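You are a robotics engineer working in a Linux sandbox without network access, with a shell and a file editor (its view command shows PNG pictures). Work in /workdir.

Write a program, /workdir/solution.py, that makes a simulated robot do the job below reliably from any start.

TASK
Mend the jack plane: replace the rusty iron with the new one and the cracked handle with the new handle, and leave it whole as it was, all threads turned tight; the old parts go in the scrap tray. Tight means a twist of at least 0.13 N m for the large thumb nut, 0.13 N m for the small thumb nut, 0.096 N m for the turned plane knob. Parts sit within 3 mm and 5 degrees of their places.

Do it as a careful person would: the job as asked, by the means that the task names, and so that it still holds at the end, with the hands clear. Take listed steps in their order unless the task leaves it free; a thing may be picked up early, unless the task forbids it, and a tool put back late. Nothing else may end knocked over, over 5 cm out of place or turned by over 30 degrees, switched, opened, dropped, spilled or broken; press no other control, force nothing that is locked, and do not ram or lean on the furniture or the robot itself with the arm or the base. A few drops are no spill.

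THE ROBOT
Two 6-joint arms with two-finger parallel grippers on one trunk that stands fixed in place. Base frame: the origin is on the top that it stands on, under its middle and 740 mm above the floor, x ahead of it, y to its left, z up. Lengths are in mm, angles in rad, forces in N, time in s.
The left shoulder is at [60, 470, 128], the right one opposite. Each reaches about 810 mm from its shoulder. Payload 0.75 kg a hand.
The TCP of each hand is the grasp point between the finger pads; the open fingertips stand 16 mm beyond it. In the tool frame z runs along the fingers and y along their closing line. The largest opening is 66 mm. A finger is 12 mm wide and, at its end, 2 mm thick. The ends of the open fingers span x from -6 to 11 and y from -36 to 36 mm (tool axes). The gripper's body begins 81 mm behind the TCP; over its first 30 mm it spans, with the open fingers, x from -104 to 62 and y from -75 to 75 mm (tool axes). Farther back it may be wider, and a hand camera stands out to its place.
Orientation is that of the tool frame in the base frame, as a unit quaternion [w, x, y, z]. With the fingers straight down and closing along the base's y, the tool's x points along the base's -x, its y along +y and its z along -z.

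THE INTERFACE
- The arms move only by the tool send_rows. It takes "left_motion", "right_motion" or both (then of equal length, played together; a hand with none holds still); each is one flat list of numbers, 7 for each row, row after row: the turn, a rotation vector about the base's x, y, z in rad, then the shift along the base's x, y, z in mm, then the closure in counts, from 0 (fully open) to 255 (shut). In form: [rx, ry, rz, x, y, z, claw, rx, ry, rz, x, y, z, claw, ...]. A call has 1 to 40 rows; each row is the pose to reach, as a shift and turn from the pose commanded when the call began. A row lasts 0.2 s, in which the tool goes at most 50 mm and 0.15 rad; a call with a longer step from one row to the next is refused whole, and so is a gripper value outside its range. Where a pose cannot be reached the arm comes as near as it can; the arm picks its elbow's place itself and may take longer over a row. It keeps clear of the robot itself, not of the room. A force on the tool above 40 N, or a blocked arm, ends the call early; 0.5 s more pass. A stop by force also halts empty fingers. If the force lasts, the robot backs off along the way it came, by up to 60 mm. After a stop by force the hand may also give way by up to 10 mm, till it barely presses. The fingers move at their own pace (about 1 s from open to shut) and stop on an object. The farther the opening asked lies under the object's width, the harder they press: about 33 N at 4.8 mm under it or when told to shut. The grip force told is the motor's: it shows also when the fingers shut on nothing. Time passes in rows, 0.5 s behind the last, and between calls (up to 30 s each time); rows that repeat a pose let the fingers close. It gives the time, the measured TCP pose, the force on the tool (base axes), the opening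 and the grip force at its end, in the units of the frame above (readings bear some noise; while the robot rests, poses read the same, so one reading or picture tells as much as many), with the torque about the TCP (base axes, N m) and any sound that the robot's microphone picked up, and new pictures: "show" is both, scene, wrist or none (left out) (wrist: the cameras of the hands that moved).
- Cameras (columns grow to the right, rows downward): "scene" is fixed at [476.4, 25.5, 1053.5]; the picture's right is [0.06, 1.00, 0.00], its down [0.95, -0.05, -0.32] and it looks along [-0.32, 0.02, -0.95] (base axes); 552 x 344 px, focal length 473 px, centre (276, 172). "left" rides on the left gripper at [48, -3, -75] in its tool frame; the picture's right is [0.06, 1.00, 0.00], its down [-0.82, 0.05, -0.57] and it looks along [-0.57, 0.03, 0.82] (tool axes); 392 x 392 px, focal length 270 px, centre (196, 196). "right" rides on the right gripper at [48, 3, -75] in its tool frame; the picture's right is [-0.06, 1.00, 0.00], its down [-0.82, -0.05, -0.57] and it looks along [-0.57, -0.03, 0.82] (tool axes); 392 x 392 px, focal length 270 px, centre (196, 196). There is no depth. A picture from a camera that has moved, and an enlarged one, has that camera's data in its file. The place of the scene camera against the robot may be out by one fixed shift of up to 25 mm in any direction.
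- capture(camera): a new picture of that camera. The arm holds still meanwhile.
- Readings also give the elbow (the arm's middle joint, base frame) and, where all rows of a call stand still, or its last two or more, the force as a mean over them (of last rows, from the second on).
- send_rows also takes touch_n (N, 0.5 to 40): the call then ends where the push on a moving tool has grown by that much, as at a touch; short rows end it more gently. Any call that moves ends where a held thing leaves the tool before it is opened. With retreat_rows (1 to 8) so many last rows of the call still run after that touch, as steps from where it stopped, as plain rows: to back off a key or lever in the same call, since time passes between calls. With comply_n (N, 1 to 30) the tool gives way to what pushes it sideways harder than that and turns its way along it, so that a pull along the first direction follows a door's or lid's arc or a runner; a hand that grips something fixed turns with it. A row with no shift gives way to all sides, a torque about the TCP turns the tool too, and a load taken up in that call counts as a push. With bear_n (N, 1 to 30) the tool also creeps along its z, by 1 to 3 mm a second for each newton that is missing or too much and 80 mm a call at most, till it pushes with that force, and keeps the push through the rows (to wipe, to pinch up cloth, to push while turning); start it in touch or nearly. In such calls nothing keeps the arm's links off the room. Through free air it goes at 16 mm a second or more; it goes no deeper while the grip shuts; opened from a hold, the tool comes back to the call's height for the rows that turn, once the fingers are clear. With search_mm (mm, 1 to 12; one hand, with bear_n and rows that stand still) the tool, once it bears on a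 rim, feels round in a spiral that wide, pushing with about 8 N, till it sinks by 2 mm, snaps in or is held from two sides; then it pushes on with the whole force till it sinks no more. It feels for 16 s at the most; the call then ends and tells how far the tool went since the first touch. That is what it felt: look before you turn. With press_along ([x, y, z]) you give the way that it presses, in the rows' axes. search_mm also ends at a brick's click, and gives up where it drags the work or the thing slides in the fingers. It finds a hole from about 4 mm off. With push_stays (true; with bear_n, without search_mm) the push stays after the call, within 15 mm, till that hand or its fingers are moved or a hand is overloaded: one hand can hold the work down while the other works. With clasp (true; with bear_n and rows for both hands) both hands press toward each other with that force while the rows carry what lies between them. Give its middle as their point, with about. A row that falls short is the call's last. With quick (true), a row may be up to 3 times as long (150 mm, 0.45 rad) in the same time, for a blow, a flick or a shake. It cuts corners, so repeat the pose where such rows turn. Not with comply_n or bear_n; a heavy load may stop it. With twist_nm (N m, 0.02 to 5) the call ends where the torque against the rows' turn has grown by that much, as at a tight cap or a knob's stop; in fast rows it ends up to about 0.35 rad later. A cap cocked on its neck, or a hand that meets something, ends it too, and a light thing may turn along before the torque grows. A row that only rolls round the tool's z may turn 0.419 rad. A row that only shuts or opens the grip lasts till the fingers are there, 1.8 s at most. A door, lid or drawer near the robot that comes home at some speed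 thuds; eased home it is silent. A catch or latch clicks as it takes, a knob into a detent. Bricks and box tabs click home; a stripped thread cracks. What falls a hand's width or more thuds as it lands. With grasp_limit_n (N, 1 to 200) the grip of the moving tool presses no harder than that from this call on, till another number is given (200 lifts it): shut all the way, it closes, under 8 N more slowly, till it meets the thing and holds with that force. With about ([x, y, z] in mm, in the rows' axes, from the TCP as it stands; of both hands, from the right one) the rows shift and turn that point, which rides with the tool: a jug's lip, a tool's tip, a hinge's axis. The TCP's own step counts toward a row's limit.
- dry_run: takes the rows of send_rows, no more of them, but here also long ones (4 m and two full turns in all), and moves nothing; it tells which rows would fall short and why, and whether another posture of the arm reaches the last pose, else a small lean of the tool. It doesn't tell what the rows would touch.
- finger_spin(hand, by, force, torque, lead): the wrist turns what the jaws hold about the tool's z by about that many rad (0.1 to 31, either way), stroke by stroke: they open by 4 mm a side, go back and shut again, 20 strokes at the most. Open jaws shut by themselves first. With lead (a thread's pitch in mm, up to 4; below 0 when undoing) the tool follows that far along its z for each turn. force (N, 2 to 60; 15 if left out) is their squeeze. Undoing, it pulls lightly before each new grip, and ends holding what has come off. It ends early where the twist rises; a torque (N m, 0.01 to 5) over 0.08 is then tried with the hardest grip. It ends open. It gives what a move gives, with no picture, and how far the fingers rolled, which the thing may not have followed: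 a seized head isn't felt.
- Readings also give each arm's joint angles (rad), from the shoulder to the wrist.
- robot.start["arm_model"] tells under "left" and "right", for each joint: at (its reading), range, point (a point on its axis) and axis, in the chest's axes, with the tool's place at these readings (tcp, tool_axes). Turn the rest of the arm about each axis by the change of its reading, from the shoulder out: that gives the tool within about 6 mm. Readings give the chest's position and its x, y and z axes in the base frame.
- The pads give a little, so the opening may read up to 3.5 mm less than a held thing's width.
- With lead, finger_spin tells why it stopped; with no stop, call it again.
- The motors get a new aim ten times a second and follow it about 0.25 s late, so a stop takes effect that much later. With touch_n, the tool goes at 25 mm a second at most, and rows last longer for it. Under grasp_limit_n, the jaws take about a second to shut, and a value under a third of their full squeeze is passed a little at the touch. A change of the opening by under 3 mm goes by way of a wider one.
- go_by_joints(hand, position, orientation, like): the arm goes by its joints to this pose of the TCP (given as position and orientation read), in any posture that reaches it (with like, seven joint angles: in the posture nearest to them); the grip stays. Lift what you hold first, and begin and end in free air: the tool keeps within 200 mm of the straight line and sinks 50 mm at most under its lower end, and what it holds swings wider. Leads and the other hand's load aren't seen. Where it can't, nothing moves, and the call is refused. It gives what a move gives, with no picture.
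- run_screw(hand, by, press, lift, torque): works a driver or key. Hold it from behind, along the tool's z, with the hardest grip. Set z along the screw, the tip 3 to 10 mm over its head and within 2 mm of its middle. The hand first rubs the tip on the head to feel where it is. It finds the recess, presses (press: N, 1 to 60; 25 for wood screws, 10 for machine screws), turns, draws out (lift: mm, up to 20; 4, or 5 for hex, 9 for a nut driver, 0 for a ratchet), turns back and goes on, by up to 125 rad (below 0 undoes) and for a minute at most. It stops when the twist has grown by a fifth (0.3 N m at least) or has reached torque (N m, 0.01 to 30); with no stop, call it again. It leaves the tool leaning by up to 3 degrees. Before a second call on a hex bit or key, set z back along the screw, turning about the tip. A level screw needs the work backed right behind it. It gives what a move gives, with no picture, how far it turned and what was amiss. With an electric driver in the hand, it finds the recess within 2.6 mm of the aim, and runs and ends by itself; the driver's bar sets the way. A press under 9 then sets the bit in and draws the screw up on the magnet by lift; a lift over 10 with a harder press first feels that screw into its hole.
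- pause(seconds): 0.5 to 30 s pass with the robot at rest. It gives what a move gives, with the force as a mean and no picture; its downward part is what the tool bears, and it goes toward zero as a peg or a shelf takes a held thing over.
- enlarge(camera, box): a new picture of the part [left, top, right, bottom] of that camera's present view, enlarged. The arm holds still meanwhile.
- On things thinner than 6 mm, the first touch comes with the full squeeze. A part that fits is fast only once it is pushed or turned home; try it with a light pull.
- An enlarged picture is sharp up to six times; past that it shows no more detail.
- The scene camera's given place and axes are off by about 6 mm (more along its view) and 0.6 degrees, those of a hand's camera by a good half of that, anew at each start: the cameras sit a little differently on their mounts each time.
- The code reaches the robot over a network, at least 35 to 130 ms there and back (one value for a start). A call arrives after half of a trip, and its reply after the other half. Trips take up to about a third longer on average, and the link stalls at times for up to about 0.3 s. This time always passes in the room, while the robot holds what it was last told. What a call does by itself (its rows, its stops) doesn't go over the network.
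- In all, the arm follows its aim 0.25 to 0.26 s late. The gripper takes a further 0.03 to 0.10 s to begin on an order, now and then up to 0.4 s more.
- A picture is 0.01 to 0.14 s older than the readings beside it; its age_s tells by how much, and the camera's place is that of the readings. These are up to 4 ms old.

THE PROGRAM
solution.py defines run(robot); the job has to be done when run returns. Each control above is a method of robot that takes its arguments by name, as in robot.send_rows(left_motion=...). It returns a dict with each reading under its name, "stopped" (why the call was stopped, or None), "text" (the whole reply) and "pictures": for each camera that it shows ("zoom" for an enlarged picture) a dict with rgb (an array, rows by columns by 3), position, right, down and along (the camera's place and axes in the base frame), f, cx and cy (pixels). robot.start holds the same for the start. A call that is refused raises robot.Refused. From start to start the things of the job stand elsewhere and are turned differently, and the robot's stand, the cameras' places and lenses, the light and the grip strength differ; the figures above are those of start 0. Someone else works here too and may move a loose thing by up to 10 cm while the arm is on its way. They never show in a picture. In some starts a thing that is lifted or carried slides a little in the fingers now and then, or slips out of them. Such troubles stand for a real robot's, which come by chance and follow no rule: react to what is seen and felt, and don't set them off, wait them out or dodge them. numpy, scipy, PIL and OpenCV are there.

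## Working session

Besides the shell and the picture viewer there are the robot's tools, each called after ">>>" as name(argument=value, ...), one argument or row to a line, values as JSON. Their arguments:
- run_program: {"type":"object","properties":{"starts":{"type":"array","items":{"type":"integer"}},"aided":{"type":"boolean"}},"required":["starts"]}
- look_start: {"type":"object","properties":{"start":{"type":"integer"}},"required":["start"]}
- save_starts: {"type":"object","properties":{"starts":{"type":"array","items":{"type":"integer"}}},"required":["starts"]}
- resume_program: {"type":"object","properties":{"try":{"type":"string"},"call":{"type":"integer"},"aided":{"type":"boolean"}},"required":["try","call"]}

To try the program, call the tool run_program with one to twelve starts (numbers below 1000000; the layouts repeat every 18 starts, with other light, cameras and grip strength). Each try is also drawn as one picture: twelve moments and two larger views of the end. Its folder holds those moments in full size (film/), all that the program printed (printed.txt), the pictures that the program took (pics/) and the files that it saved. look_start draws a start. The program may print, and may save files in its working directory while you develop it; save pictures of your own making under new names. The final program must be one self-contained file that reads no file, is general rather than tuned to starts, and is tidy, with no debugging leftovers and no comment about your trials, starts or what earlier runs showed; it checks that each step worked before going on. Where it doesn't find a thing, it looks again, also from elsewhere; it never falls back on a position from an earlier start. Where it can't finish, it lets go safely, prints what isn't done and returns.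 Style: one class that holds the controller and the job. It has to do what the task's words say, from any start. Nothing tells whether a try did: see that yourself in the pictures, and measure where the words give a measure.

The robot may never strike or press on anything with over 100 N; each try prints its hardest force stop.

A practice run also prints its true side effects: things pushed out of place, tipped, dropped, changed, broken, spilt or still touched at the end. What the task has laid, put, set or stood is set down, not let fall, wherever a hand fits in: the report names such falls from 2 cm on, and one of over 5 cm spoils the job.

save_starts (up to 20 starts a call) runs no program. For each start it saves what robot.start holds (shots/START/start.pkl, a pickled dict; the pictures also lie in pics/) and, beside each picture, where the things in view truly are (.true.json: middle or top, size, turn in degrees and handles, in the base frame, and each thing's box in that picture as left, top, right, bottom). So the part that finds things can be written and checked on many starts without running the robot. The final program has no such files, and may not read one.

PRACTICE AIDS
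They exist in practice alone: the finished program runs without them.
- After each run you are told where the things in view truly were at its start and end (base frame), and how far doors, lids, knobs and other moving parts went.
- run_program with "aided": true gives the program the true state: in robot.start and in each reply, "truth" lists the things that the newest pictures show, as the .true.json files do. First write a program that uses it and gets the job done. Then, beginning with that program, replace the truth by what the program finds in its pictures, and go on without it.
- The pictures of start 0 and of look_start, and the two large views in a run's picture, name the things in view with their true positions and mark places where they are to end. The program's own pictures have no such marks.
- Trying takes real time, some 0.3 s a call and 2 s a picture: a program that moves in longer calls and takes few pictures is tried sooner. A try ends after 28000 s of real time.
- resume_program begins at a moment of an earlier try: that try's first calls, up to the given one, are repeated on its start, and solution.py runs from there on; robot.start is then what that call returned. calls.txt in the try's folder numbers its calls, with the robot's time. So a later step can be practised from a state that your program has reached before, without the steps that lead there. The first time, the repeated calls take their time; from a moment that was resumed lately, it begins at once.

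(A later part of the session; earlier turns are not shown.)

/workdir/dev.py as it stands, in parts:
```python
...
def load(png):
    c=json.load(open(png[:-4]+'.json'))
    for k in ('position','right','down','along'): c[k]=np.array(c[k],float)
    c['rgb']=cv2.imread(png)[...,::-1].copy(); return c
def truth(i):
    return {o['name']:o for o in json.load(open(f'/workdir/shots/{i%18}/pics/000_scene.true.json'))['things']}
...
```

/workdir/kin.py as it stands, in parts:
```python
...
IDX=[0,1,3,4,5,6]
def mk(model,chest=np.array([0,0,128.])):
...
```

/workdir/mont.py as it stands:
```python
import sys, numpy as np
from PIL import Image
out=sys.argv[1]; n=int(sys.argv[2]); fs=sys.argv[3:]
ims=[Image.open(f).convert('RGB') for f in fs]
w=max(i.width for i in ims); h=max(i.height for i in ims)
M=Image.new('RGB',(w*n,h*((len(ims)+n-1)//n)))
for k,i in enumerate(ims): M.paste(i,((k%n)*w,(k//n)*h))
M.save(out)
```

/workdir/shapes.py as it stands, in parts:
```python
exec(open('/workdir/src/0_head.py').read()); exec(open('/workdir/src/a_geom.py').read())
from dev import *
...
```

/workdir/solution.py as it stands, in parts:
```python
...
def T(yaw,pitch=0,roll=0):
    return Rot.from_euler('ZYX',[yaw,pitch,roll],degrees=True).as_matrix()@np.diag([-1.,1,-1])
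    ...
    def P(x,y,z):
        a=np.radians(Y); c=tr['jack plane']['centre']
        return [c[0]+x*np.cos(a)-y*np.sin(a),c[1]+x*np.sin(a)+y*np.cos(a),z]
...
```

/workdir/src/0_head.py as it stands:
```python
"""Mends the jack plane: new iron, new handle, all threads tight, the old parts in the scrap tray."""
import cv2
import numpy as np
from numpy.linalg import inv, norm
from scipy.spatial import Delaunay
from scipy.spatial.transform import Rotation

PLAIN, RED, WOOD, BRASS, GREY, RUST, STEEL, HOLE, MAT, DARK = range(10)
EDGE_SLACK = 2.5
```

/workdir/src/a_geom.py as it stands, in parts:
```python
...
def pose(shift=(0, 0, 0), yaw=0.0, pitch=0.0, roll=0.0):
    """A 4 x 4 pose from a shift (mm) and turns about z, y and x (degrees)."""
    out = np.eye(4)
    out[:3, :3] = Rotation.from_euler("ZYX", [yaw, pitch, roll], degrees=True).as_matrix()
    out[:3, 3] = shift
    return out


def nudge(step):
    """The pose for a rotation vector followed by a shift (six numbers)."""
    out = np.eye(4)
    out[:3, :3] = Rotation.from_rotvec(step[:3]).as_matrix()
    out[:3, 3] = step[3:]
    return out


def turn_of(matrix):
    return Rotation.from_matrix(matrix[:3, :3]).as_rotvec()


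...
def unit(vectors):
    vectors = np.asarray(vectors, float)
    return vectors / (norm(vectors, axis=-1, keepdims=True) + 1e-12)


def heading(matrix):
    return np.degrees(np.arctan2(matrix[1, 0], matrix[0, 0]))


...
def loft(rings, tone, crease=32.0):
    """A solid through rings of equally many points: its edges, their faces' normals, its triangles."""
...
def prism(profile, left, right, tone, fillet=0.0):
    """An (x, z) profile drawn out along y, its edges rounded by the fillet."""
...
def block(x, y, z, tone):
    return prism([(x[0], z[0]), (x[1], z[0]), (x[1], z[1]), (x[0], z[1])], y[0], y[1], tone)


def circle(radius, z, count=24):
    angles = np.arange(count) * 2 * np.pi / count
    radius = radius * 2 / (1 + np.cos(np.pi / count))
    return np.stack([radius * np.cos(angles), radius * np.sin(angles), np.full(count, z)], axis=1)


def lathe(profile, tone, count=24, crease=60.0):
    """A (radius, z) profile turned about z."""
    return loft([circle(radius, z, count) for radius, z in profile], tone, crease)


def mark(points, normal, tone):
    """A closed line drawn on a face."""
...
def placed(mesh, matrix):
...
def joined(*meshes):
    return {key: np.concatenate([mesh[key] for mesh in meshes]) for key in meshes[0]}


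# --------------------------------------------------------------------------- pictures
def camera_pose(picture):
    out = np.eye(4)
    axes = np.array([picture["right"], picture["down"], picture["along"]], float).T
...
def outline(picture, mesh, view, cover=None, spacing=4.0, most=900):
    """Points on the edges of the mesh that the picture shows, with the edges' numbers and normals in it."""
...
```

```bash
cd /workdir && ls runs/005_start0 runs/006_start0 runs/006_start2 | head -40; head -c 1500 runs/006_start0/printed.txt; head -8 runs/006_start0/calls.txt | cut -c1-300; python3 -c "
from dev import *
import collections
S=collections.defaultdict(set)
for i in range(78):
    for t in json.load(open(f'shots/{i}/pics/000_scene.true.json'))['things']: S[t['name']].add(tuple(t['size']))
print(dict(S))
for i in range(18):
    t=truth(i); print(i,*[(k[:9],t[k]['centre'][:2],t[k]['yaw']) for k in ('jack plane','new iron','new handle','scrap tray') if k in t])
"
```

```text
runs/005_start0:
calls.txt
film
film.png
log.pkl
pics
printed.txt
solution.py

runs/006_start0:
calls.txt
film
film.png
log.pkl
pics
printed.txt
solution.py

runs/006_start2:
calls.txt
film
film.png
log.pkl
pics
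printed.txt
solution.py
1 1.4 s go_by_joints
2 2.7 s go_by_joints
3 3.5 s send_rows
4 4.2 s send_rows
5 5.0 s send_rows
6 5.8 s send_rows
7 6.6 s send_rows
8 7.4 s send_rows
{'jack plane': {(300.0, 56.0, 108.0)}, 'new iron': {(120.0, 47.0, 4.0)}, 'lever cap': {(73.0, 44.0, 34.0)}, 'new handle': {(80.0, 24.0, 94.0)}, 'turned plane knob': {(40.0, 40.0, 51.0)}, 'large thumb nut': {(30.0, 30.0, 14.0)}, 'small thumb nut': {(22.0, 22.0, 14.0)}, 'rusty iron': {(120.0, 47.0, 4.0)}, 'cracked handle': {(80.0, 24.0, 94.0)}, 'scrap': {(164.0, 214.0)}, 'scrap tray': {(170.0, 220.0, 28.0)}, 'iron rest': {(78.0, 110.0, 12.0)}, 'plane leaflet': {(420.0, 193.0, 265.0)}}
0 ('jack plan', [164.0, -20.0], 113.0) ('new iron', [243.0, 322.0], 75.0) ('new handl', [53.0, 199.0], -3.0) ('scrap tra', [210.0, -280.0], 90.0)
1 ('jack plan', [103.0, 66.0], 95.0) ('new iron', [254.0, 254.0], 120.0) ('new handl', [218.0, 258.0], -143.0) ('scrap tra', [160.0, -230.0], 90.0)
2 ('jack plan', [161.0, 28.0], 111.0) ('new iron', [262.0, 318.0], 107.0) ('new handl', [33.0, 146.0], -96.0) ('scrap tra', [160.0, -230.0], 90.0)
3 ('jack plan', [145.0, 60.0], 100.0) ('new iron', [213.0, 352.0], 101.0) ('new handl', [274.0, 29.0], 114.0) ('scrap tra', [160.0, -230.0], 90.0)
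4 ('jack plan', [154.0, 81.0], 73.0) ('new iron', [241.0, 388.0], 96.0) ('new handl', [-23.0, 178.0], 81.0) ('scrap tra', [160.0, -230.0], 90.0)
5 ('jack plan', [136.0, 35.0], 94.0) ('new iron', [227.0, 298.0], 101.0) ('new handl', [39.0, 89.0], 176.0) ('scrap tra', [160.0, -230.0], 90.0)
6 ('jack plan', [133.0, 35.0], 104.0) ('new iron', [266.0, 297.0], 75.0) ('new handl', [269.0, 170.0], -165.0) ('scrap tra', [160.0, -230.0], 90.0)
7 ('jack plan', [111.0, -23.0], -94.0) ('new iron', [36.0, -264.0], -114.0) ('new handl', [208.0, -319.0], 31.0) ('scrap tra', [40.0, 230.0], -90.0)
8 ('jack plan', [135.0, 18.0], 102.0) ('new iron', [242.0, 252.0], 69.0) ('new handl', [275.0, -43.0], 35.0) ('scrap tra', [210.0, -280.0], 90.0)
9 ('jack plan', [161.0, 48.0], 75.0) ('new iron', [186.0, 310.0], 72.0) ('new handl', [3.0, 132.0], -26.0) ('scrap tra', [160.0, -230.0], 90.0)
10 ('jack plan', [169.0, 76.0], 87.0) ('new iron', [267.0, 362.0], 101.0) ('new handl', [48.0, 234.0], 34.0) ('scrap tra', [160.0, -230.0], 90.0)
11 ('jack plan', [150.0, 79.0], 78.0) ('new iron', [183.0, 350.0], 108.0) ('new handl', [20.0, 242.0], -101.0) ('scrap tra', [160.0, -230.0], 90.0)
12 ('jack plan', [114.0, -17.0], 82.0) ('new iron', [115.0, 311.0], 84.0) ('new handl', [-5.0, 156.0], -178.0) ('scrap tra', [160.0, -280.0], 90.0)
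13 ('jack plan', [164.0, 83.0], 107.0) ('new iron', [301.0, 309.0], 82.0) ('new handl', [127.0, 333.0], -109.0) ('scrap tra', [210.0, -230.0], 90.0)
14 ('jack plan', [109.0, 36.0], 99.0) ('new iron', [103.0, 286.0], 112.0) ('new handl', [240.0, 95.0], 114.0) ('scrap tra', [160.0, -230.0], 90.0)
15 ('jack plan', [139.0, 92.0], 78.0) ('new iron', [262.0, 336.0], 89.0) ('new handl', [91.0, 114.0], 141.0) ('scrap tra', [160.0, -230.0], 90.0)
16 ('jack plan', [198.0, -7.0], 97.0) ('new iron', [209.0, 346.0], 106.0) ('new handl', [58.0, 128.0], -160.0) ('scrap tra', [210.0, -280.0], 90.0)
17 ('jack plan', [166.0, 23.0], 77.0) ('new iron', [184.0, 303.0], 64.0) ('new handl', [10.0, 128.0], 116.0) ('scrap tra', [160.0, -280.0], 90.0)
```

```bash
cd /workdir && cat runs/006_start0/solution.py | tail -42; cat runs/005_start0/solution.py | tail -40
```

```text
    def fk(q):
        R=np.eye(3); t=np.zeros(3); ax=[];pt=[]
        for i in range(6):
            ax.append(R@A[i]); pt.append(R@P[i]+t)
            Ri=Rot.from_rotvec(A[i]*(q[i]-at[i])).as_matrix()
            t=t+R@(P[i]-Ri@P[i]); R=R@Ri
        p=R@p0+t
        J=np.array([np.r_[np.cross(a,p-c),a] for a,c in zip(ax,pt)]).T
        return p,R@R0,J
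    def ik(p,R,q):
        q=np.array(q,float)
        for _ in range(20):
            p1,R1,J=fk(q); e=np.r_[p-p1,Rot.from_matrix(R@R1.T).as_rotvec()]
            q+=np.linalg.solve(J,e)
        return q
    return fk,ik
import pickle
def down(yaw,pitch=0):
    return Rot.from_euler('z',yaw,degrees=True).as_matrix()@Rot.from_euler('y',pitch,degrees=True).as_matrix()@np.diag([-1.,1,-1])
def run(robot):
    LOG=[]; H=('left','right')
    K={h:mk(robot.start['arm_model'][h]) for h in H}
    cmd={};qc={}
    for pi,(pl,pr) in enumerate((([300,330,220],[300,-330,220]),([250,130,200],[230,-250,180]),([200,0,200],[280,-400,160]))):
        for h,p in zip(H,(pl,pr)):
            q=Rot.from_matrix(down(0)).as_quat()
            r=robot.go_by_joints(hand=h,position=p,orientation=[q[3],q[0],q[1],q[2]])
            cmd[h]=(np.array(p,float),down(0)); qc[h]=K[h][1](*cmd[h],np.array(r[h+'_joint angles'])[IDX])
        LOG.append((pi,0,dict(qc),r))
        q0=dict(qc)
        for a in [10,20,25,30,35,40,42,44,46,40,30,20,15,10,5,0,-5,-10,-20,-30,-40,-42,-44,-46,-30,-15,0,15,'p',60,'p',-60,'p']:
            if a=='p':
                r=robot.pause(seconds=1.5); LOG.append((pi,'p',dict(qc),r)); continue
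            kw={}
            for h in H:
                qc[h]=q0[h]+a*1e-3*np.array([1,1,1,1,1,1.])
                p,R,_=K[h][0](qc[h]); d=p-cmd[h][0]; w=Rot.from_matrix(R@cmd[h][1].T).as_rotvec()
                n=1 if abs(a)<50 else 5
                kw[h+'_motion']=[float(x) for k in range(1,n+1) for x in (*(w*k/n),*(d*k/n),0)]
                cmd[h]=(p,R)
            r=robot.send_rows(**kw); LOG.append((pi,a,dict(qc),r))
    pickle.dump((robot.start['arm_model'],LOG),open('log.pkl','wb'))
import numpy as np, pickle, time
from scipy.spatial.transform import Rotation as Rot
LOG=[]
def RQ(q): return Rot.from_quat([q[1],q[2],q[3],q[0]]).as_matrix()
def down(yaw,pitch=0):
    return Rot.from_euler('z',yaw,degrees=True).as_matrix()@Rot.from_euler('y',pitch,degrees=True).as_matrix()@np.diag([-1.,1,-1])
class J:
    def __init__(s,robot):
        s.r=robot; s.last=robot.start
        s.cmd={h:(np.array(s.last[h+'_position'],float),RQ(s.last[h+'_orientation'])) for h in('left','right')}
    def rep(s,h,tag):
        r=s.last; p,R=s.cmd[h]
        e=np.array(r[h+'_position'])-p; w=np.degrees(Rot.from_matrix(RQ(r[h+'_orientation'])@R.T).as_rotvec())
        print(tag,'t',r['time'],'pos',r[h+'_position'],'err',e.round(1),w.round(2),'F',r[h+'_contact_force'],r[h+'_torque'],r['stopped'])
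    def go(s,h,p,R,claw=0,step=40,hold=1,show='none'):
        p0,R0=s.cmd[h]; d=np.array(p,float)-p0; w=Rot.from_matrix(R@R0.T).as_rotvec()
        n=int(max(1,np.ceil(np.linalg.norm(d)/step),np.ceil(np.linalg.norm(w)/0.14)))
        rows=[]
        for k in list(range(1,n+1))+[n]*hold: rows+=[*(w*k/n),*(d*k/n),claw]
        t=time.time()
        s.last=s.r.send_rows(**{h+'_motion':[float(x) for x in rows]},show=show)
        s.cmd[h]=(np.array(p,float),R)
        LOG.append((h,np.array(p),R,s.last))
def run(robot):
    j=J(robot); h='left'
    j.go(h,[200,100,250],down(0),show='wrist'); j.rep(h,'a'); print(j.last['text'])
    j.go(h,[190,0,150],down(23),show='wrist'); j.rep(h,'b')
    p=np.array([190.,0,150])
    for ax in range(3):
        for d in [1]*8+[-1]*12+[1]*4:
            p=p.copy(); p[ax]+=d
            j.go(h,p,down(23),hold=0); j.rep(h,f'{ax} {d}')
    j.last=robot.pause(seconds=3); j.rep(h,'pause')
    for yaw in (-60,-30,0,60,113,150,203):
        j.go(h,[200,0,180],down(yaw),show='wrist'); j.rep(h,f'yaw{yaw}')
    q=Rot.from_matrix(down(0)).as_quat()
    j.last=robot.go_by_joints(hand=h,position=[250,100,250],orientation=[q[3],q[0],q[1],q[2]]); j.cmd[h]=(np.array([250.,100,250]),down(0)); j.rep(h,'joints'); print(j.last['text'])
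    print(robot.dry_run(left_motion=[0,0,0,-200,-80,-100,0])['text'])
    pickle.dump(LOG,open('log.pkl','wb'))
```

```bash
cd /workdir && cat > /tmp/a.py <<'E'
import sys; sys.path.insert(0,'/workdir')
from dev import *; from kin import *; from plot import *
import inspect,plot; print(inspect.getsource(plot))
ps=[]
for run in ('006_start0','006_start2'):
  am,L=pickle.load(open(f'runs/{run}/log.pkl','rb'))
  for h in ('left','right'):
    fk,ik=mk(am[h]); X=[];Y=[];P=[]
    for pi,a,qc,r in L:
        q=np.array(r[h+'_joint angles'])[IDX]; J=fk(q)[2].copy(); J[:3]/=1000
        tau=J.T@np.r_[r[h+'_contact_force'],r[h+'_torque']]
        X.append((qc[h]-q)*1000);Y.append(tau);P.append(pi)
    X=np.array(X);Y=np.array(Y);P=np.array(P)
    for j in range(6):
        o=[]
        for p in range(3):
            m=P==p; c=np.polyfit(Y[m,j],X[m,j],1); o+=[c[0],c[1],np.std(X[m,j]-np.polyval(c,Y[m,j])),np.std(X[m,j])]
        print(run,h,j,np.round(o,1))
E
python3 /tmp/a.py
```

```text
import numpy as np, cv2
COL=[(255,0,0),(0,150,0),(0,0,255),(200,0,200),(0,160,160),(0,0,0),(255,128,0),(120,120,120)]
def panel(series,title='',w=400,h=300,lines=True):
    im=np.full((h,w,3),255,np.uint8)
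    X=np.concatenate([np.asarray(s[0],float) for s in series]);Y=np.concatenate([np.asarray(s[1],float) for s in series])
    x0,x1,y0,y1=X.min(),X.max()+1e-9,Y.min(),Y.max()+1e-9
    f=lambda x,y:(int(35+(x-x0)/(x1-x0)*(w-45)),int(h-20-(y-y0)/(y1-y0)*(h-40)))
    def ticks(a,b):
        s=10**np.floor(np.log10((b-a)/2.5)); s*=(1 if (b-a)/s<7 else 2 if (b-a)/s<14 else 5)
        return np.arange(np.ceil(a/s)*s,b,s)
    for t in ticks(x0,x1): cv2.line(im,f(t,y0),f(t,y1),(220,220,220)); cv2.putText(im,f'{t:.4g}',(f(t,y0)[0]-8,h-5),0,.35,(0,0,0))
    for t in ticks(y0,y1): cv2.line(im,f(x0,t),f(x1,t),(220,220,220)); cv2.putText(im,f'{round(t,6):.4g}',(2,f(x0,t)[1]+3),0,.35,(0,0,0))
    for k,(x,y) in enumerate(series):
        p=[f(a,b) for a,b in zip(x,y)]
        if lines: cv2.polylines(im,[np.array(p)],False,COL[k%8],1,cv2.LINE_AA)
        for q in p: cv2.circle(im,q,2,COL[k%8],-1)
    cv2.putText(im,title,(40,12),0,.45,(0,0,0)); return im
def save(path,panels,n):
    panels=list(panels)+[np.full_like(panels[0],255)]*(-len(panels)%n)
    cv2.imwrite(path,np.vstack([np.hstack(panels[i:i+n]) for i in range(0,len(panels),n)])[...,::-1])

006_start0 left 0 [-5.6 -1.7  2.3  2.5 -6.8  0.2  3.2  3.5 -1.7 -0.4  3.2  3.2]
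006_start0 left 1 [-30.  -11.8   6.1  14.1 -29.8 -14.3   8.7  18.3 -26.2 -23.1  11.8  18.7]
006_start0 left 2 [-8.3 -5.9  4.1  5.6 -6.  -4.9  3.9  4.8 -2.6 -2.6  7.2  7.3]
006_start0 left 3 [-10.9   0.1   3.2   3.5 -13.5  -0.    2.9   3.3 -13.9   0.2   2.8   3.1]
006_start0 left 4 [-12.8  -2.2   5.5   5.9   1.6  -0.8   6.1   6.1   1.8  -1.4   5.8   5.9]
006_start0 left 5 [-27.7  -2.8   2.6   2.7 -40.1  -0.8   4.6   4.6 -45.4  -0.7   3.1   3.3]
006_start0 right 0 [ -7.5  -2.    3.8   3.9 -13.4  -1.7   3.7   4.4  -6.8  -0.5   3.3   3.4]
006_start0 right 1 [-24.1 -11.9   5.4  12.8 -26.4  -8.2   5.3  13.4 -22.4 -10.8   4.7  11.2]
006_start0 right 2 [-13.6  -4.7   5.3   9.5 -13.   -6.8   4.1   8.1 -12.5  -9.2   4.4   8.6]
006_start0 right 3 [-15.6   0.8   2.3   2.8  -7.8   1.1   2.1   2.5 -11.6   1.3   2.7   3.2]
006_start0 right 4 [-3.9 -0.4  4.6  4.6 -9.2 -0.8  4.9  5.1 -9.1  2.3  4.   4.4]
006_start0 right 5 [ -96.9   -1.5    3.9    4.5 -126.5   -1.     5.1    5.8  -16.9   -0.     4.3    4.4]
006_start2 left 0 [-5.1  0.1  2.8  2.9 -5.8 -1.1  3.3  3.5 -3.9 -0.1  3.7  3.8]
006_start2 left 1 [-25.3 -10.9   5.1  13.  -19.3 -16.1   6.9  14.2 -18.9 -18.1  13.3  19.3]
006_start2 left 2 [ -9.8  -5.4   3.6   7.1 -12.7  -5.4   5.6  10.4  -8.9  -8.2   9.4  11.5]
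006_start2 left 3 [-19.4   0.2   2.8   3.4 -12.6   1.    2.4   2.8 -11.6   0.9   2.8   3. ]
006_start2 left 4 [-13.9  -1.4   4.2   5.1  -6.8  -0.9   3.3   3.7   1.8   1.    6.5   6.5]
006_start2 left 5 [ -1.6   1.5   2.5   2.5 -46.6  -1.1   3.    3.2   2.7   0.4   2.8   2.8]
006_start2 right 0 [-10.6  -1.4   4.    4.4 -13.2   0.2   4.4   4.8 -17.2   0.2   3.9   4.5]
006_start2 right 1 [-32.5 -10.5   5.7  14.5 -28.6  -9.4   7.5  15.4 -34.8  -8.8   5.   13.8]
006_start2 right 2 [-12.7  -4.3   4.9   7.1 -11.2  -6.3   4.6   6.7  -9.3  -4.6   4.4   6. ]
006_start2 right 3 [ -6.8   1.1   3.    3.1  -9.7   0.4   3.3   3.5 -12.6  -0.1   2.6   3.1]
006_start2 right 4 [-4.2 -1.5  4.1  4.2 -2.4 -0.7  4.8  4.8 -7.2 -1.2  4.9  5.1]
006_start2 right 5 [-79.6   1.2   4.2   4.8 -88.6  -0.2   4.2   4.9 -62.2   0.4   4.5   4.7]
```

```bash
cd /workdir && python3 -c "
from dev import *
for i in range(78):
  for cam in ('scene','left','right'):
    for t in json.load(open(f'shots/{i}/pics/000_{cam}.true.json'))['things']:
        if 'leaf' in t['name']: print(i,cam,t)
"; python3 mont.py /tmp/m.png 2 shots/{7,25,43,61}/pics/000_scene.png
```

```text
7 scene {'name': 'plane leaflet', 'centre': [333.0, 23.0, 133.0], 'size': [420.0, 193.0, 265.0], 'yaw': -90.0, 'tilt': 0, 'foot_top_z': [0.0, 265.0], 'box': [134, 5, 358, 139]}
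7 left {'name': 'plane leaflet', 'centre': [333.0, 23.0, 133.0], 'size': [420.0, 193.0, 265.0], 'yaw': -90.0, 'tilt': 0, 'foot_top_z': [0.0, 265.0], 'box': [0, 0, 392, 300]}
7 right {'name': 'plane leaflet', 'centre': [333.0, 23.0, 133.0], 'size': [420.0, 193.0, 265.0], 'yaw': -90.0, 'tilt': 0, 'foot_top_z': [0.0, 265.0], 'box': [53, 0, 392, 307]}
25 scene {'name': 'plane leaflet', 'centre': [333.0, 23.0, 133.0], 'size': [420.0, 193.0, 265.0], 'yaw': -90.0, 'tilt': 0, 'foot_top_z': [0.0, 265.0], 'box': [122, 4, 344, 162]}
25 left {'name': 'plane leaflet', 'centre': [333.0, 23.0, 133.0], 'size': [420.0, 193.0, 265.0], 'yaw': -90.0, 'tilt': 0, 'foot_top_z': [0.0, 265.0], 'box': [0, 0, 392, 306]}
25 right {'name': 'plane leaflet', 'centre': [333.0, 23.0, 133.0], 'size': [420.0, 193.0, 265.0], 'yaw': -90.0, 'tilt': 0, 'foot_top_z': [0.0, 265.0], 'box': [88, 0, 392, 310]}
43 scene {'name': 'plane leaflet', 'centre': [333.0, 23.0, 133.0], 'size': [420.0, 193.0, 265.0], 'yaw': -90.0, 'tilt': 0, 'foot_top_z': [0.0, 265.0], 'box': [189, 0, 392, 190]}
43 left {'name': 'plane leaflet', 'centre': [333.0, 23.0, 133.0], 'size': [420.0, 193.0, 265.0], 'yaw': -90.0, 'tilt': 0, 'foot_top_z': [0.0, 265.0], 'box': [0, 0, 392, 310]}
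43 right {'name': 'plane leaflet', 'centre': [333.0, 23.0, 133.0], 'size': [420.0, 193.0, 265.0], 'yaw': -90.0, 'tilt': 0, 'foot_top_z': [0.0, 265.0], 'box': [114, 0, 392, 325]}
61 scene {'name': 'plane leaflet', 'centre': [333.0, 23.0, 133.0], 'size': [420.0, 193.0, 265.0], 'yaw': -90.0, 'tilt': 0, 'foot_top_z': [0.0, 265.0], 'box': [265, 42, 432, 241]}
61 left {'name': 'plane leaflet', 'centre': [333.0, 23.0, 133.0], 'size': [420.0, 193.0, 265.0], 'yaw': -90.0, 'tilt': 0, 'foot_top_z': [0.0, 265.0], 'box': [0, 0, 376, 326]}
61 right {'name': 'plane leaflet', 'centre': [333.0, 23.0, 133.0], 'size': [420.0, 193.0, 265.0], 'yaw': -90.0, 'tilt': 0, 'foot_top_z': [0.0, 265.0], 'box': [51, 0, 392, 313]}
```

View /tmp/m.png

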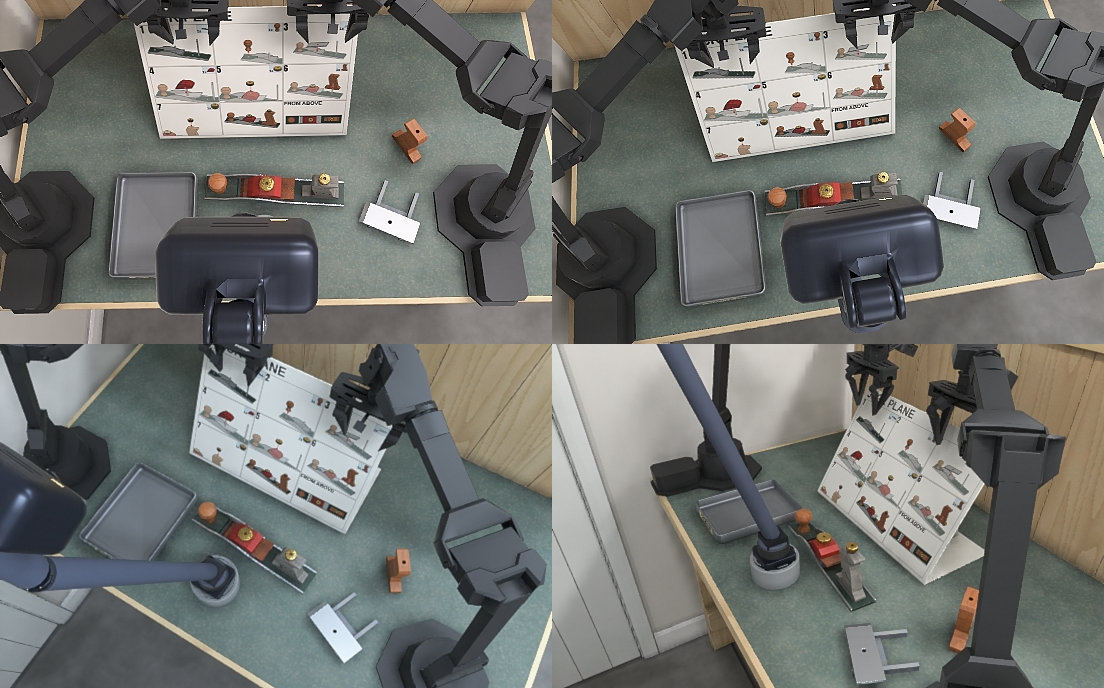

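```bash
cd /workdir && cat > src/b_parts.py <<'E'


# --------------------------------------------------------------------------- the things (mm)
UP = (0, 0, 1)
STUD, ROD, KNOB, RAMP = -16.3, 97.7, -120.3, 12.0


def body_mesh():
    """The bare plane: its origin is the middle of the sole, and x runs from the toe to the heel."""
    wall = [(-150, 0), (150, 0), (150, 7.6), (13.3, 10.3), (-14.6, 21.1), (-41.1, 26.3), (-60.2, 26.3),
            (-80.6, 22.1), (-105.4, 10.1), (-150, 7.1)]
    return joined(prism(wall, 24.6, 28, STEEL), prism(wall, -28, -24.6, STEEL),
                  block((-150, 150), (-24.6, 24.6), (0, 5.6), PLAIN),
                  prism([(-51, 5.6), (20.3, 5.6), (20.3, 21.3), (-51, 6.2)], -24.5, 24.5, PLAIN),
                  placed(lathe([(3, 12), (3, 53)], PLAIN, 12), pose((STUD, 0, 0))),
                  placed(lathe([(3, 6), (3, 108)], PLAIN, 12), pose((ROD, 0, 0))))


def knob_mesh():
    return lathe([(14, 0), (13.9, 3), (10.1, 10), (9.3, 14), (11, 20), (18.7, 32), (20.15, 38), (17.5, 46),
                  (10.7, 50), (5, 51)], WOOD, 32)


def iron_mesh(tone):
    blade = prism([(-60, -2), (60, -2), (60, 2), (-51, 2), (-60, -1.7)], -23.7, 23.7, tone)
    return joined(blade, mark(circle(4, 2.05), UP, HOLE), mark([(-51, -23.7, 2.02), (-51, 23.7, 2.02)], UP, PLAIN))


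def cap_mesh():
    mesh = prism([(-42.7, -9.6), (29.7, 6.5), (30.1, 16.8), (17.9, 24.2), (-14.5, 24.4), (-29.9, 11.3),
                  (-42.8, -6.3)], -21.85, 21.85, RED)
    mesh["sharp"][:] = True
    return joined(mesh, mark(circle(4, 24.5), UP, HOLE))


def nut_mesh(radius, collar):
    return joined(lathe([(collar, 0), (collar, 4.2)], BRASS),
                  lathe([(radius, 4.2), (radius, 12.6), (radius - 0.7, 13.5)], BRASS),
                  mark(circle(3.1, 13.55), UP, HOLE))


def handle_mesh(tone):
    profile = [(-39.4, 0), (39, 0), (40.1, 8), (28.5, 15.8), (14.5, 71.4), (15.8, 79.6), (28.1, 87.2), (29.1, 93.4),
               (-17.2, 94.1), (-23.2, 85.8), (-21.9, 68.4), (-11.7, 25.7), (-19.5, 15.1), (-39, 11.6)]
    return joined(prism(profile, -11.9, 11.9, tone, 1.1), mark(circle(4, 94), UP, HOLE))


def rest_mesh():
    """The rest, in the frame of the iron that lies on it."""
    return joined(block((-39, -31), (-25, 85), (-14, -2), GREY), block((31, 39), (-25, 85), (-14, -2), GREY))


def tray_mesh():
    walls = [block((-85, 85), (y - 1.5, y + 1.5), (4, 28), GREY) for y in (-108.5, 108.5)]
    walls += [block((x - 1.5, x + 1.5), (-107, 107), (4, 28), GREY) for x in (-83.5, 83.5)]
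    return joined(block((-85, 85), (-110, 110), (0, 4), GREY), *walls)


def stand_mesh():
    """The robot's trunk and the feet of its arms."""
    trunk = loft([circle(radius, z) + (x, 0, 0) for radius, x, z in
                  ((44, 0, 0), (44, 0, 45), (36, 0, 46), (36, 0, 100), (19, -4, 101), (19, -105, 500))], DARK)
    foot = lathe([(105, 0), (105, 22), (65, 23), (65, 90), (50, 170)], DARK)
    return joined(trunk, placed(foot, pose((60, 470, 0))), placed(foot, pose((60, -470, 0))))


def finger_mesh(opening):
    sections = ((15.2, 8.4, -1.5, 0, 1.8), (0, 11.4, -6.9, 1.44, 8.6), (-30, 17.4, -17.8, 4.4, 21.8),
                (-50, 21, -25, 6.4, 31))
    return joined(*[loft([[(x, side * (opening / 2 + y), z) for x, y in ((near, inner), (far, inner), (far, outer),
                                                                          (near, outer))]
                          for z, near, far, inner, outer in sections], DARK, 179) for side in (1, -1)])


def gripping(shift, yaw=0.0, lean=0.0):
    """The tool's pose with its fingertips at a point: straight down, then leant about the closing line."""
    return pose(shift, yaw, lean) @ np.diag([-1.0, 1, -1, 1]) @ pose((0, 0, -FINGERTIP))


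def grips_across(shift, leans):
    """Grips that close along the part's y, with the camera on either side, and what speaks against each."""
    return [(gripping(shift, yaw, lean if yaw == 0 else -lean), cost) for lean, cost in leans for yaw in (0, 180)]


def grips_round(height):
    return [(gripping((0, 0, height), yaw), 0.0) for yaw in range(0, 360, 20)]


IRON_SEAT = pose((STUD - 0.4, 0, 15.5), 0, -RAMP)
HANDLE_GRIPS = grips_across((0, 0, 66), ((0, 0), (20, 0.6), (-20, 0.6)))
PARTS = {
    "large nut": {"mesh": nut_mesh(14.8, 9.2), "seat": pose((STUD, 0, 43)), "lying": pose(), "width": 29.6,
                  "grips": grips_round(2.5), "lift": 30, "torque": 0.13},
    "small nut": {"mesh": nut_mesh(11, 8.2), "seat": pose((ROD, 0, 100)), "lying": pose(), "width": 22,
                  "grips": grips_round(2.5), "lift": 30, "torque": 0.13},
    "knob": {"mesh": knob_mesh(), "seat": pose((KNOB, 0, 6)), "width": 40, "grips": grips_round(32), "lift": 30,
             "torque": 0.096},
    "cap": {"mesh": cap_mesh(), "seat": pose((STUD, 0, 17.8)), "lying": pose((0, 0, 0.1), 0, 12.5), "width": 43.7,
            "grips": grips_across((-2, 0, 11), ((0, 0),)), "lift": 55},
    "rusty iron": {"mesh": iron_mesh(RUST), "seat": IRON_SEAT, "lying": pose((0, 0, 2)), "width": 47.4,
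                   "grips": grips_across((46, 0, -4), ((0, 0), (-12, 0.3))), "lift": 60},
    "new iron": {"mesh": iron_mesh(STEEL), "seat": IRON_SEAT, "lying": pose((0, 0, 2)), "width": 47.4,
                 "grips": grips_across((48, 0, -5), ((0, 0), (-12, 0.3))), "lift": 60},
    "cracked handle": {"mesh": handle_mesh(GREY), "seat": pose((ROD, 0, 6)), "lying": pose(), "width": 23.8,
                       "grips": HANDLE_GRIPS, "lift": 115},
    "new handle": {"mesh": handle_mesh(WOOD), "seat": pose((ROD, 0, 6)), "lying": pose(), "width": 23.8,
                   "grips": HANDLE_GRIPS, "lift": 115},
}
MESHES = {"plane": body_mesh(), "tray": tray_mesh(), "rest": rest_mesh(), "stand": stand_mesh(),
          **{name: part["mesh"] for name, part in PARTS.items()}}
SKINS = {name: skin(mesh, 12.0 if name == "stand" else 4.0) for name, mesh in MESHES.items()}


# --------------------------------------------------------------------------- the arms
def chain_of(model, chest):
    """The six turning joints of an arm, in the base frame."""
    used = [k for k, axis in enumerate(model["axis"]) if norm(axis) > 0.5]
    axes = unit(np.array(model["axis"])[used])
    tool = pose(np.add(model["tcp"], chest))
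    tool[:3, :3] = Rotation.from_matrix(np.transpose(model["tool_axes"])).as_matrix()
    return {"used": used, "at": np.array(model["at"])[used], "range": np.array(model["range"])[used], "tool": tool,
            "points": np.array(model["point"])[used] + chest, "axes": axes,
            "cross": np.cross(np.eye(3), axes[:, None])}


def forward(chain, joints):
    """The tool's pose, and how it turns and shifts with each joint."""
    angles = (joints - chain["at"])[:, None, None]
    turns = np.eye(3) + np.sin(angles) * chain["cross"] + (1 - np.cos(angles)) * (chain["cross"] @ chain["cross"])
    links = np.tile(np.eye(4), (6, 1, 1))
    links[:, :3, :3], links[:, :3, 3] = turns, chain["points"] - np.einsum("kij,kj->ki", turns, chain["points"])
    frames = np.array(list(accumulate(links, np.matmul)))
    tool = frames[-1] @ chain["tool"]
    axes = np.einsum("kij,kj->ki", frames[:, :3, :3], chain["axes"])
    points = np.einsum("kij,kj->ki", frames[:, :3, :3], chain["points"]) + frames[:, :3, 3]
    return tool, np.c_[axes, np.cross(axes, tool[:3, 3] - points)].T


def bent(chain, joints, errors):
    """The tool's true pose, given the errors: joint offsets, sag, the tool's seat and the shoulder's place."""
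    slopes = forward(chain, joints)[1]
    tool = forward(chain, joints + errors[:6] + errors[6:12] * slopes[5] / 400)[0] @ nudge(errors[12:18])
    tool[:3, 3] += errors[18:]
    return tool, slopes


def gap(start, end):
    """The turn and the shift, in base axes, that lead from one pose to another."""
    return np.r_[turn_of(end[:3, :3] @ start[:3, :3].T), end[:3, 3] - start[:3, 3]]


def backward(chain, goal, errors, near=None):
    """The joint angles that bring the tool to the goal, or None."""
    out = goal[:3, 3] - 200 * goal[:3, 2] - chain["points"][1]
    if not 150 < norm(out) < 596:
        return None
    if near is None:
        joints = np.array([-np.arctan2(out[1], out[0]), 0.2, 1.5, 0, 1.4, 0])
        joints[5] = -np.radians(heading(inv(forward(chain, joints)[0]) @ goal))
    else:
        joints = np.array(near)
    for _ in range(25):
        tool, slopes = bent(chain, joints, errors)
        step = np.linalg.solve(slopes, gap(tool, goal))
        joints += step / max(1, abs(step).max() / 0.6)
        if abs(step).max() < 1e-4:
            joints[5] = (joints[5] + np.pi) % (2 * np.pi) - np.pi
            inside = (joints > chain["range"][:, 0] + 0.03) & (joints < chain["range"][:, 1] - 0.03)
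            return joints if inside.all() and joints[4] > 0.3 else None
    return None


def friction(chain, joints):
    """How far the aim must lead each joint to move it down (first row) or up (second row)."""
    reach = abs(forward(chain, joints)[1][5, 1])
    return np.array([[-4, -8 - 0.078 * reach, -15, -3, -6, -4], [4, 2, 3, 3, 6, 4]]) / 1000


def hand_gaps(points, opening):
    """The least distance of points, given in the tool's frame, from the fingers and from the rest of the hand."""
    x, y, z = points[:, 0], abs(points[:, 1]), points[:, 2]
    back = FINGERTIP - z
    fingers = np.max([-back, -81 - z, opening / 2 - y, 0.92 * (y - opening / 2 - 2.5 - 0.42 * back),
                      x - 9 - 0.19 * back, 0.94 * (-x - 3 - 0.34 * back)], axis=0)
    body = min(box_gap(points, (-104, -75, -230), (62, 75, -81)), box_gap(points, (28, -24, -120), (76, 24, -64)))
    return fingers.min(initial=99), body


def box_gap(points, low, high):
    beyond = np.maximum(np.subtract(low, points), np.subtract(points, high))
    return (norm(np.maximum(beyond, 0), axis=1) + np.minimum(beyond.max(axis=1), 0)).min(initial=99)
E
python3 - <<'E'
import re
s=open('/workdir/src/0_head.py').read()
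s=s.replace('import cv2\n','from itertools import accumulate, product\n\nimport cv2\n').replace('EDGE_SLACK = 2.5\n','EDGE_SLACK = 2.5\nFINGERTIP = 16.0\nHANDS = ("left", "right")\n')
open('/workdir/src/0_head.py','w').write(s)
s=open('/workdir/src/a_geom.py').read()
s=s.replace('''

# --------------------------------------------------------------------------- pictures''','''

def skin(mesh, spacing):
    """Points strewn over the mesh about so far apart, with their normals and tones."""
    first, second, third = mesh["triangles"].transpose(1, 0, 2)
    areas = np.cumsum(norm(np.cross(second - first, third - first), axis=1) / 2)
    which = np.searchsorted(areas, np.arange(0.5, areas[-1] / spacing ** 2) * spacing ** 2 % areas[-1])
    shares = np.arange(len(which))[:, None] * [0.754878, 0.569840] % 1
    shares = np.where(shares.sum(axis=1, keepdims=True) > 1, 1 - shares, shares)
    points = first[which] + shares[:, :1] * (second - first)[which] + shares[:, 1:] * (third - first)[which]
    return {"points": points, "facing": mesh["facing"][which], "paint": mesh["paint"][which]}


# --------------------------------------------------------------------------- pictures''')
open('/workdir/src/a_geom.py','w').write(s)
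E
cat > lib.py <<'E'
for _f in ('0_head','a_geom','b_parts','c_find'):
    import os
    if os.path.exists(f'/workdir/src/{_f}.py'): exec(open(f'/workdir/src/{_f}.py').read())
from dev import *
def draw(c,mesh,view,cover=None,s=2,im=None,col=(0,255,255)):
    if im is None: im=cv2.resize(c['rgb'],None,fx=s,fy=s,interpolation=cv2.INTER_CUBIC)
    for u,v in (outline(c,mesh,view,cover,3,3000)['places']+.5)*s-.5: cv2.circle(im,(int(u*16),int(v*16)),12,col,-1,cv2.LINE_AA,4)
    return im
E
cat > /tmp/a.py <<'E'
import sys,time; sys.path.insert(0,'/workdir')
from lib import *
print({k:len(v['points']) for k,v in SKINS.items()})
s=pickle.load(open('shots/0/start.pkl','rb'))
for h in HANDS:
    ch=chain_of(s['arm_model'][h],s['chest position']); q=np.array(s[h+'_joint angles'])[ch['used']]
    print(forward(ch,q)[0], s[h+'_position'])
    t=time.time()
    for p,yaw,lean in (((170,-35,45),-67,0),((170,-35,45),113,0),((100,280*np.sign(ch['points'][0,1]),10),90,0),((160,50,190),0,20),((160,0,190),-90,-30)):
        g=gripping(p,yaw,lean); j=backward(ch,g,np.zeros(21)); print(p,yaw,j)
    print(time.time()-t)
for i in range(0,78,6):
    s=pickle.load(open(f'shots/{i+1}/start.pkl','rb')); print(i+1,s['left_position'],s['right_position'],s['chest position'],s['arm_model']['left']['point'][1],s['left_orientation'])
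E
python3 /tmp/a.py
```

```text
{'plane': 4111, 'tray': 7498, 'rest': 574, 'stand': 2468, 'large nut': 186, 'small nut': 125, 'knob': 392, 'cap': 664, 'rusty iron': 784, 'new iron': 784, 'cracked handle': 1026, 'new handle': 1026}
[[ -1.    -0.    -0.01 396.32]
 [ -0.     1.     0.   469.76]
 [  0.01   0.    -1.   254.08]
 [  0.     0.     0.     1.  ]] [396.8, 469.6, 254.1]
(170, -35, 45) -67 [1.36 0.64 1.18 0.   1.32 0.19]
(170, -35, 45) 113 [ 1.36  0.64  1.18 -0.    1.32 -2.96]
(100, np.float64(280.0), 10) 90 [ 1.36 -0.27  2.6   0.    0.81  2.93]
(160, 50, 190) 0 [1.18 0.33 1.23 0.33 1.7  1.2 ]
(160, 0, 190) -90 [ 1.3   0.07  1.66  0.17  0.91 -0.34]
0.01731395721435547
[[  -1.     -0.     -0.01  366.76]
 [  -0.      1.     -0.01 -268.63]
 [   0.01   -0.01   -1.    259.29]
 [   0.      0.      0.      1.  ]] [367.3, -268.8, 259.1]
(170, -35, 45) -67 [1.32 0.41 1.57 0.   1.16 2.49]
(170, -35, 45) 113 [ 1.32  0.41  1.57 -0.    1.16 -0.65]
(100, np.float64(-280.0), 10) 90 [ 1.36 -0.27  2.6  -0.    0.81 -0.21]
(160, 50, 190) 0 None
(160, 0, 190) -90 None
0.026495933532714844
1 [277.5, 220.9, 299.2] [349.3, -60.2, 257.0] [0.1, 0.1, 128.0] [60.0, 470.0, 0.0] [-0.003, 0.0, 1.0, 0.004]
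7 [332.4, 124.0, 256.9] [333.0, -120.3, 258.4] [0.1, -0.1, 128.1] [60.0, 470.0, 0.0] [-0.004, 0.001, 1.0, 0.005]
13 [323.0, 267.0, 297.1] [300.8, -470.1, 326.0] [-0.2, -0.1, 128.0] [60.0, 470.0, 0.0] [-0.003, 0.0, 1.0, 0.003]
19 [371.9, 326.4, 280.7] [300.6, -469.9, 326.5] [0.0, -0.2, 127.9] [60.0, 470.0, 0.0] [-0.004, 0.001, 1.0, 0.002]
25 [328.9, 132.5, 257.4] [328.4, -132.2, 258.1] [0.0, 0.1, 128.0] [60.0, 470.0, 0.0] [-0.004, 0.001, 1.0, 0.005]
31 [356.1, 282.0, 259.1] [288.4, -33.3, 256.6] [-0.1, 0.1, 128.1] [60.0, 470.0, 0.0] [-0.004, 0.0, 1.0, 0.002]
37 [291.1, 202.7, 310.6] [347.5, -70.3, 257.5] [0.1, 0.1, 127.8] [60.0, 470.0, 0.0] [-0.002, 0.0, 1.0, 0.005]
43 [328.4, 133.5, 257.6] [324.2, -142.8, 258.7] [0.1, -0.0, 128.0] [60.0, 470.0, 0.0] [-0.004, 0.001, 1.0, 0.005]
49 [341.6, 241.7, 259.1] [349.5, -61.8, 256.4] [-0.1, 0.1, 128.1] [60.0, 470.0, 0.0] [-0.003, 0.0, 1.0, 0.003]
55 [291.6, 300.5, 346.3] [289.2, -27.1, 256.9] [-0.1, 0.1, 128.0] [60.0, 470.0, 0.0] [-0.002, 0.001, 1.0, 0.002]
61 [322.3, 147.8, 257.6] [337.5, -108.7, 258.0] [0.1, 0.2, 128.0] [60.0, 470.0, 0.0] [-0.004, 0.001, 1.0, 0.005]
67 [277.2, 221.0, 319.9] [300.5, -470.2, 326.0] [0.0, 0.2, 128.1] [60.0, 470.0, 0.0] [-0.003, 0.0, 1.0, 0.004]
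73 [318.9, 271.2, 301.7] [348.2, -67.2, 257.1] [0.1, -0.1, 128.0] [60.0, 470.0, 0.0] [-0.004, 0.001, 1.0, 0.003]
```

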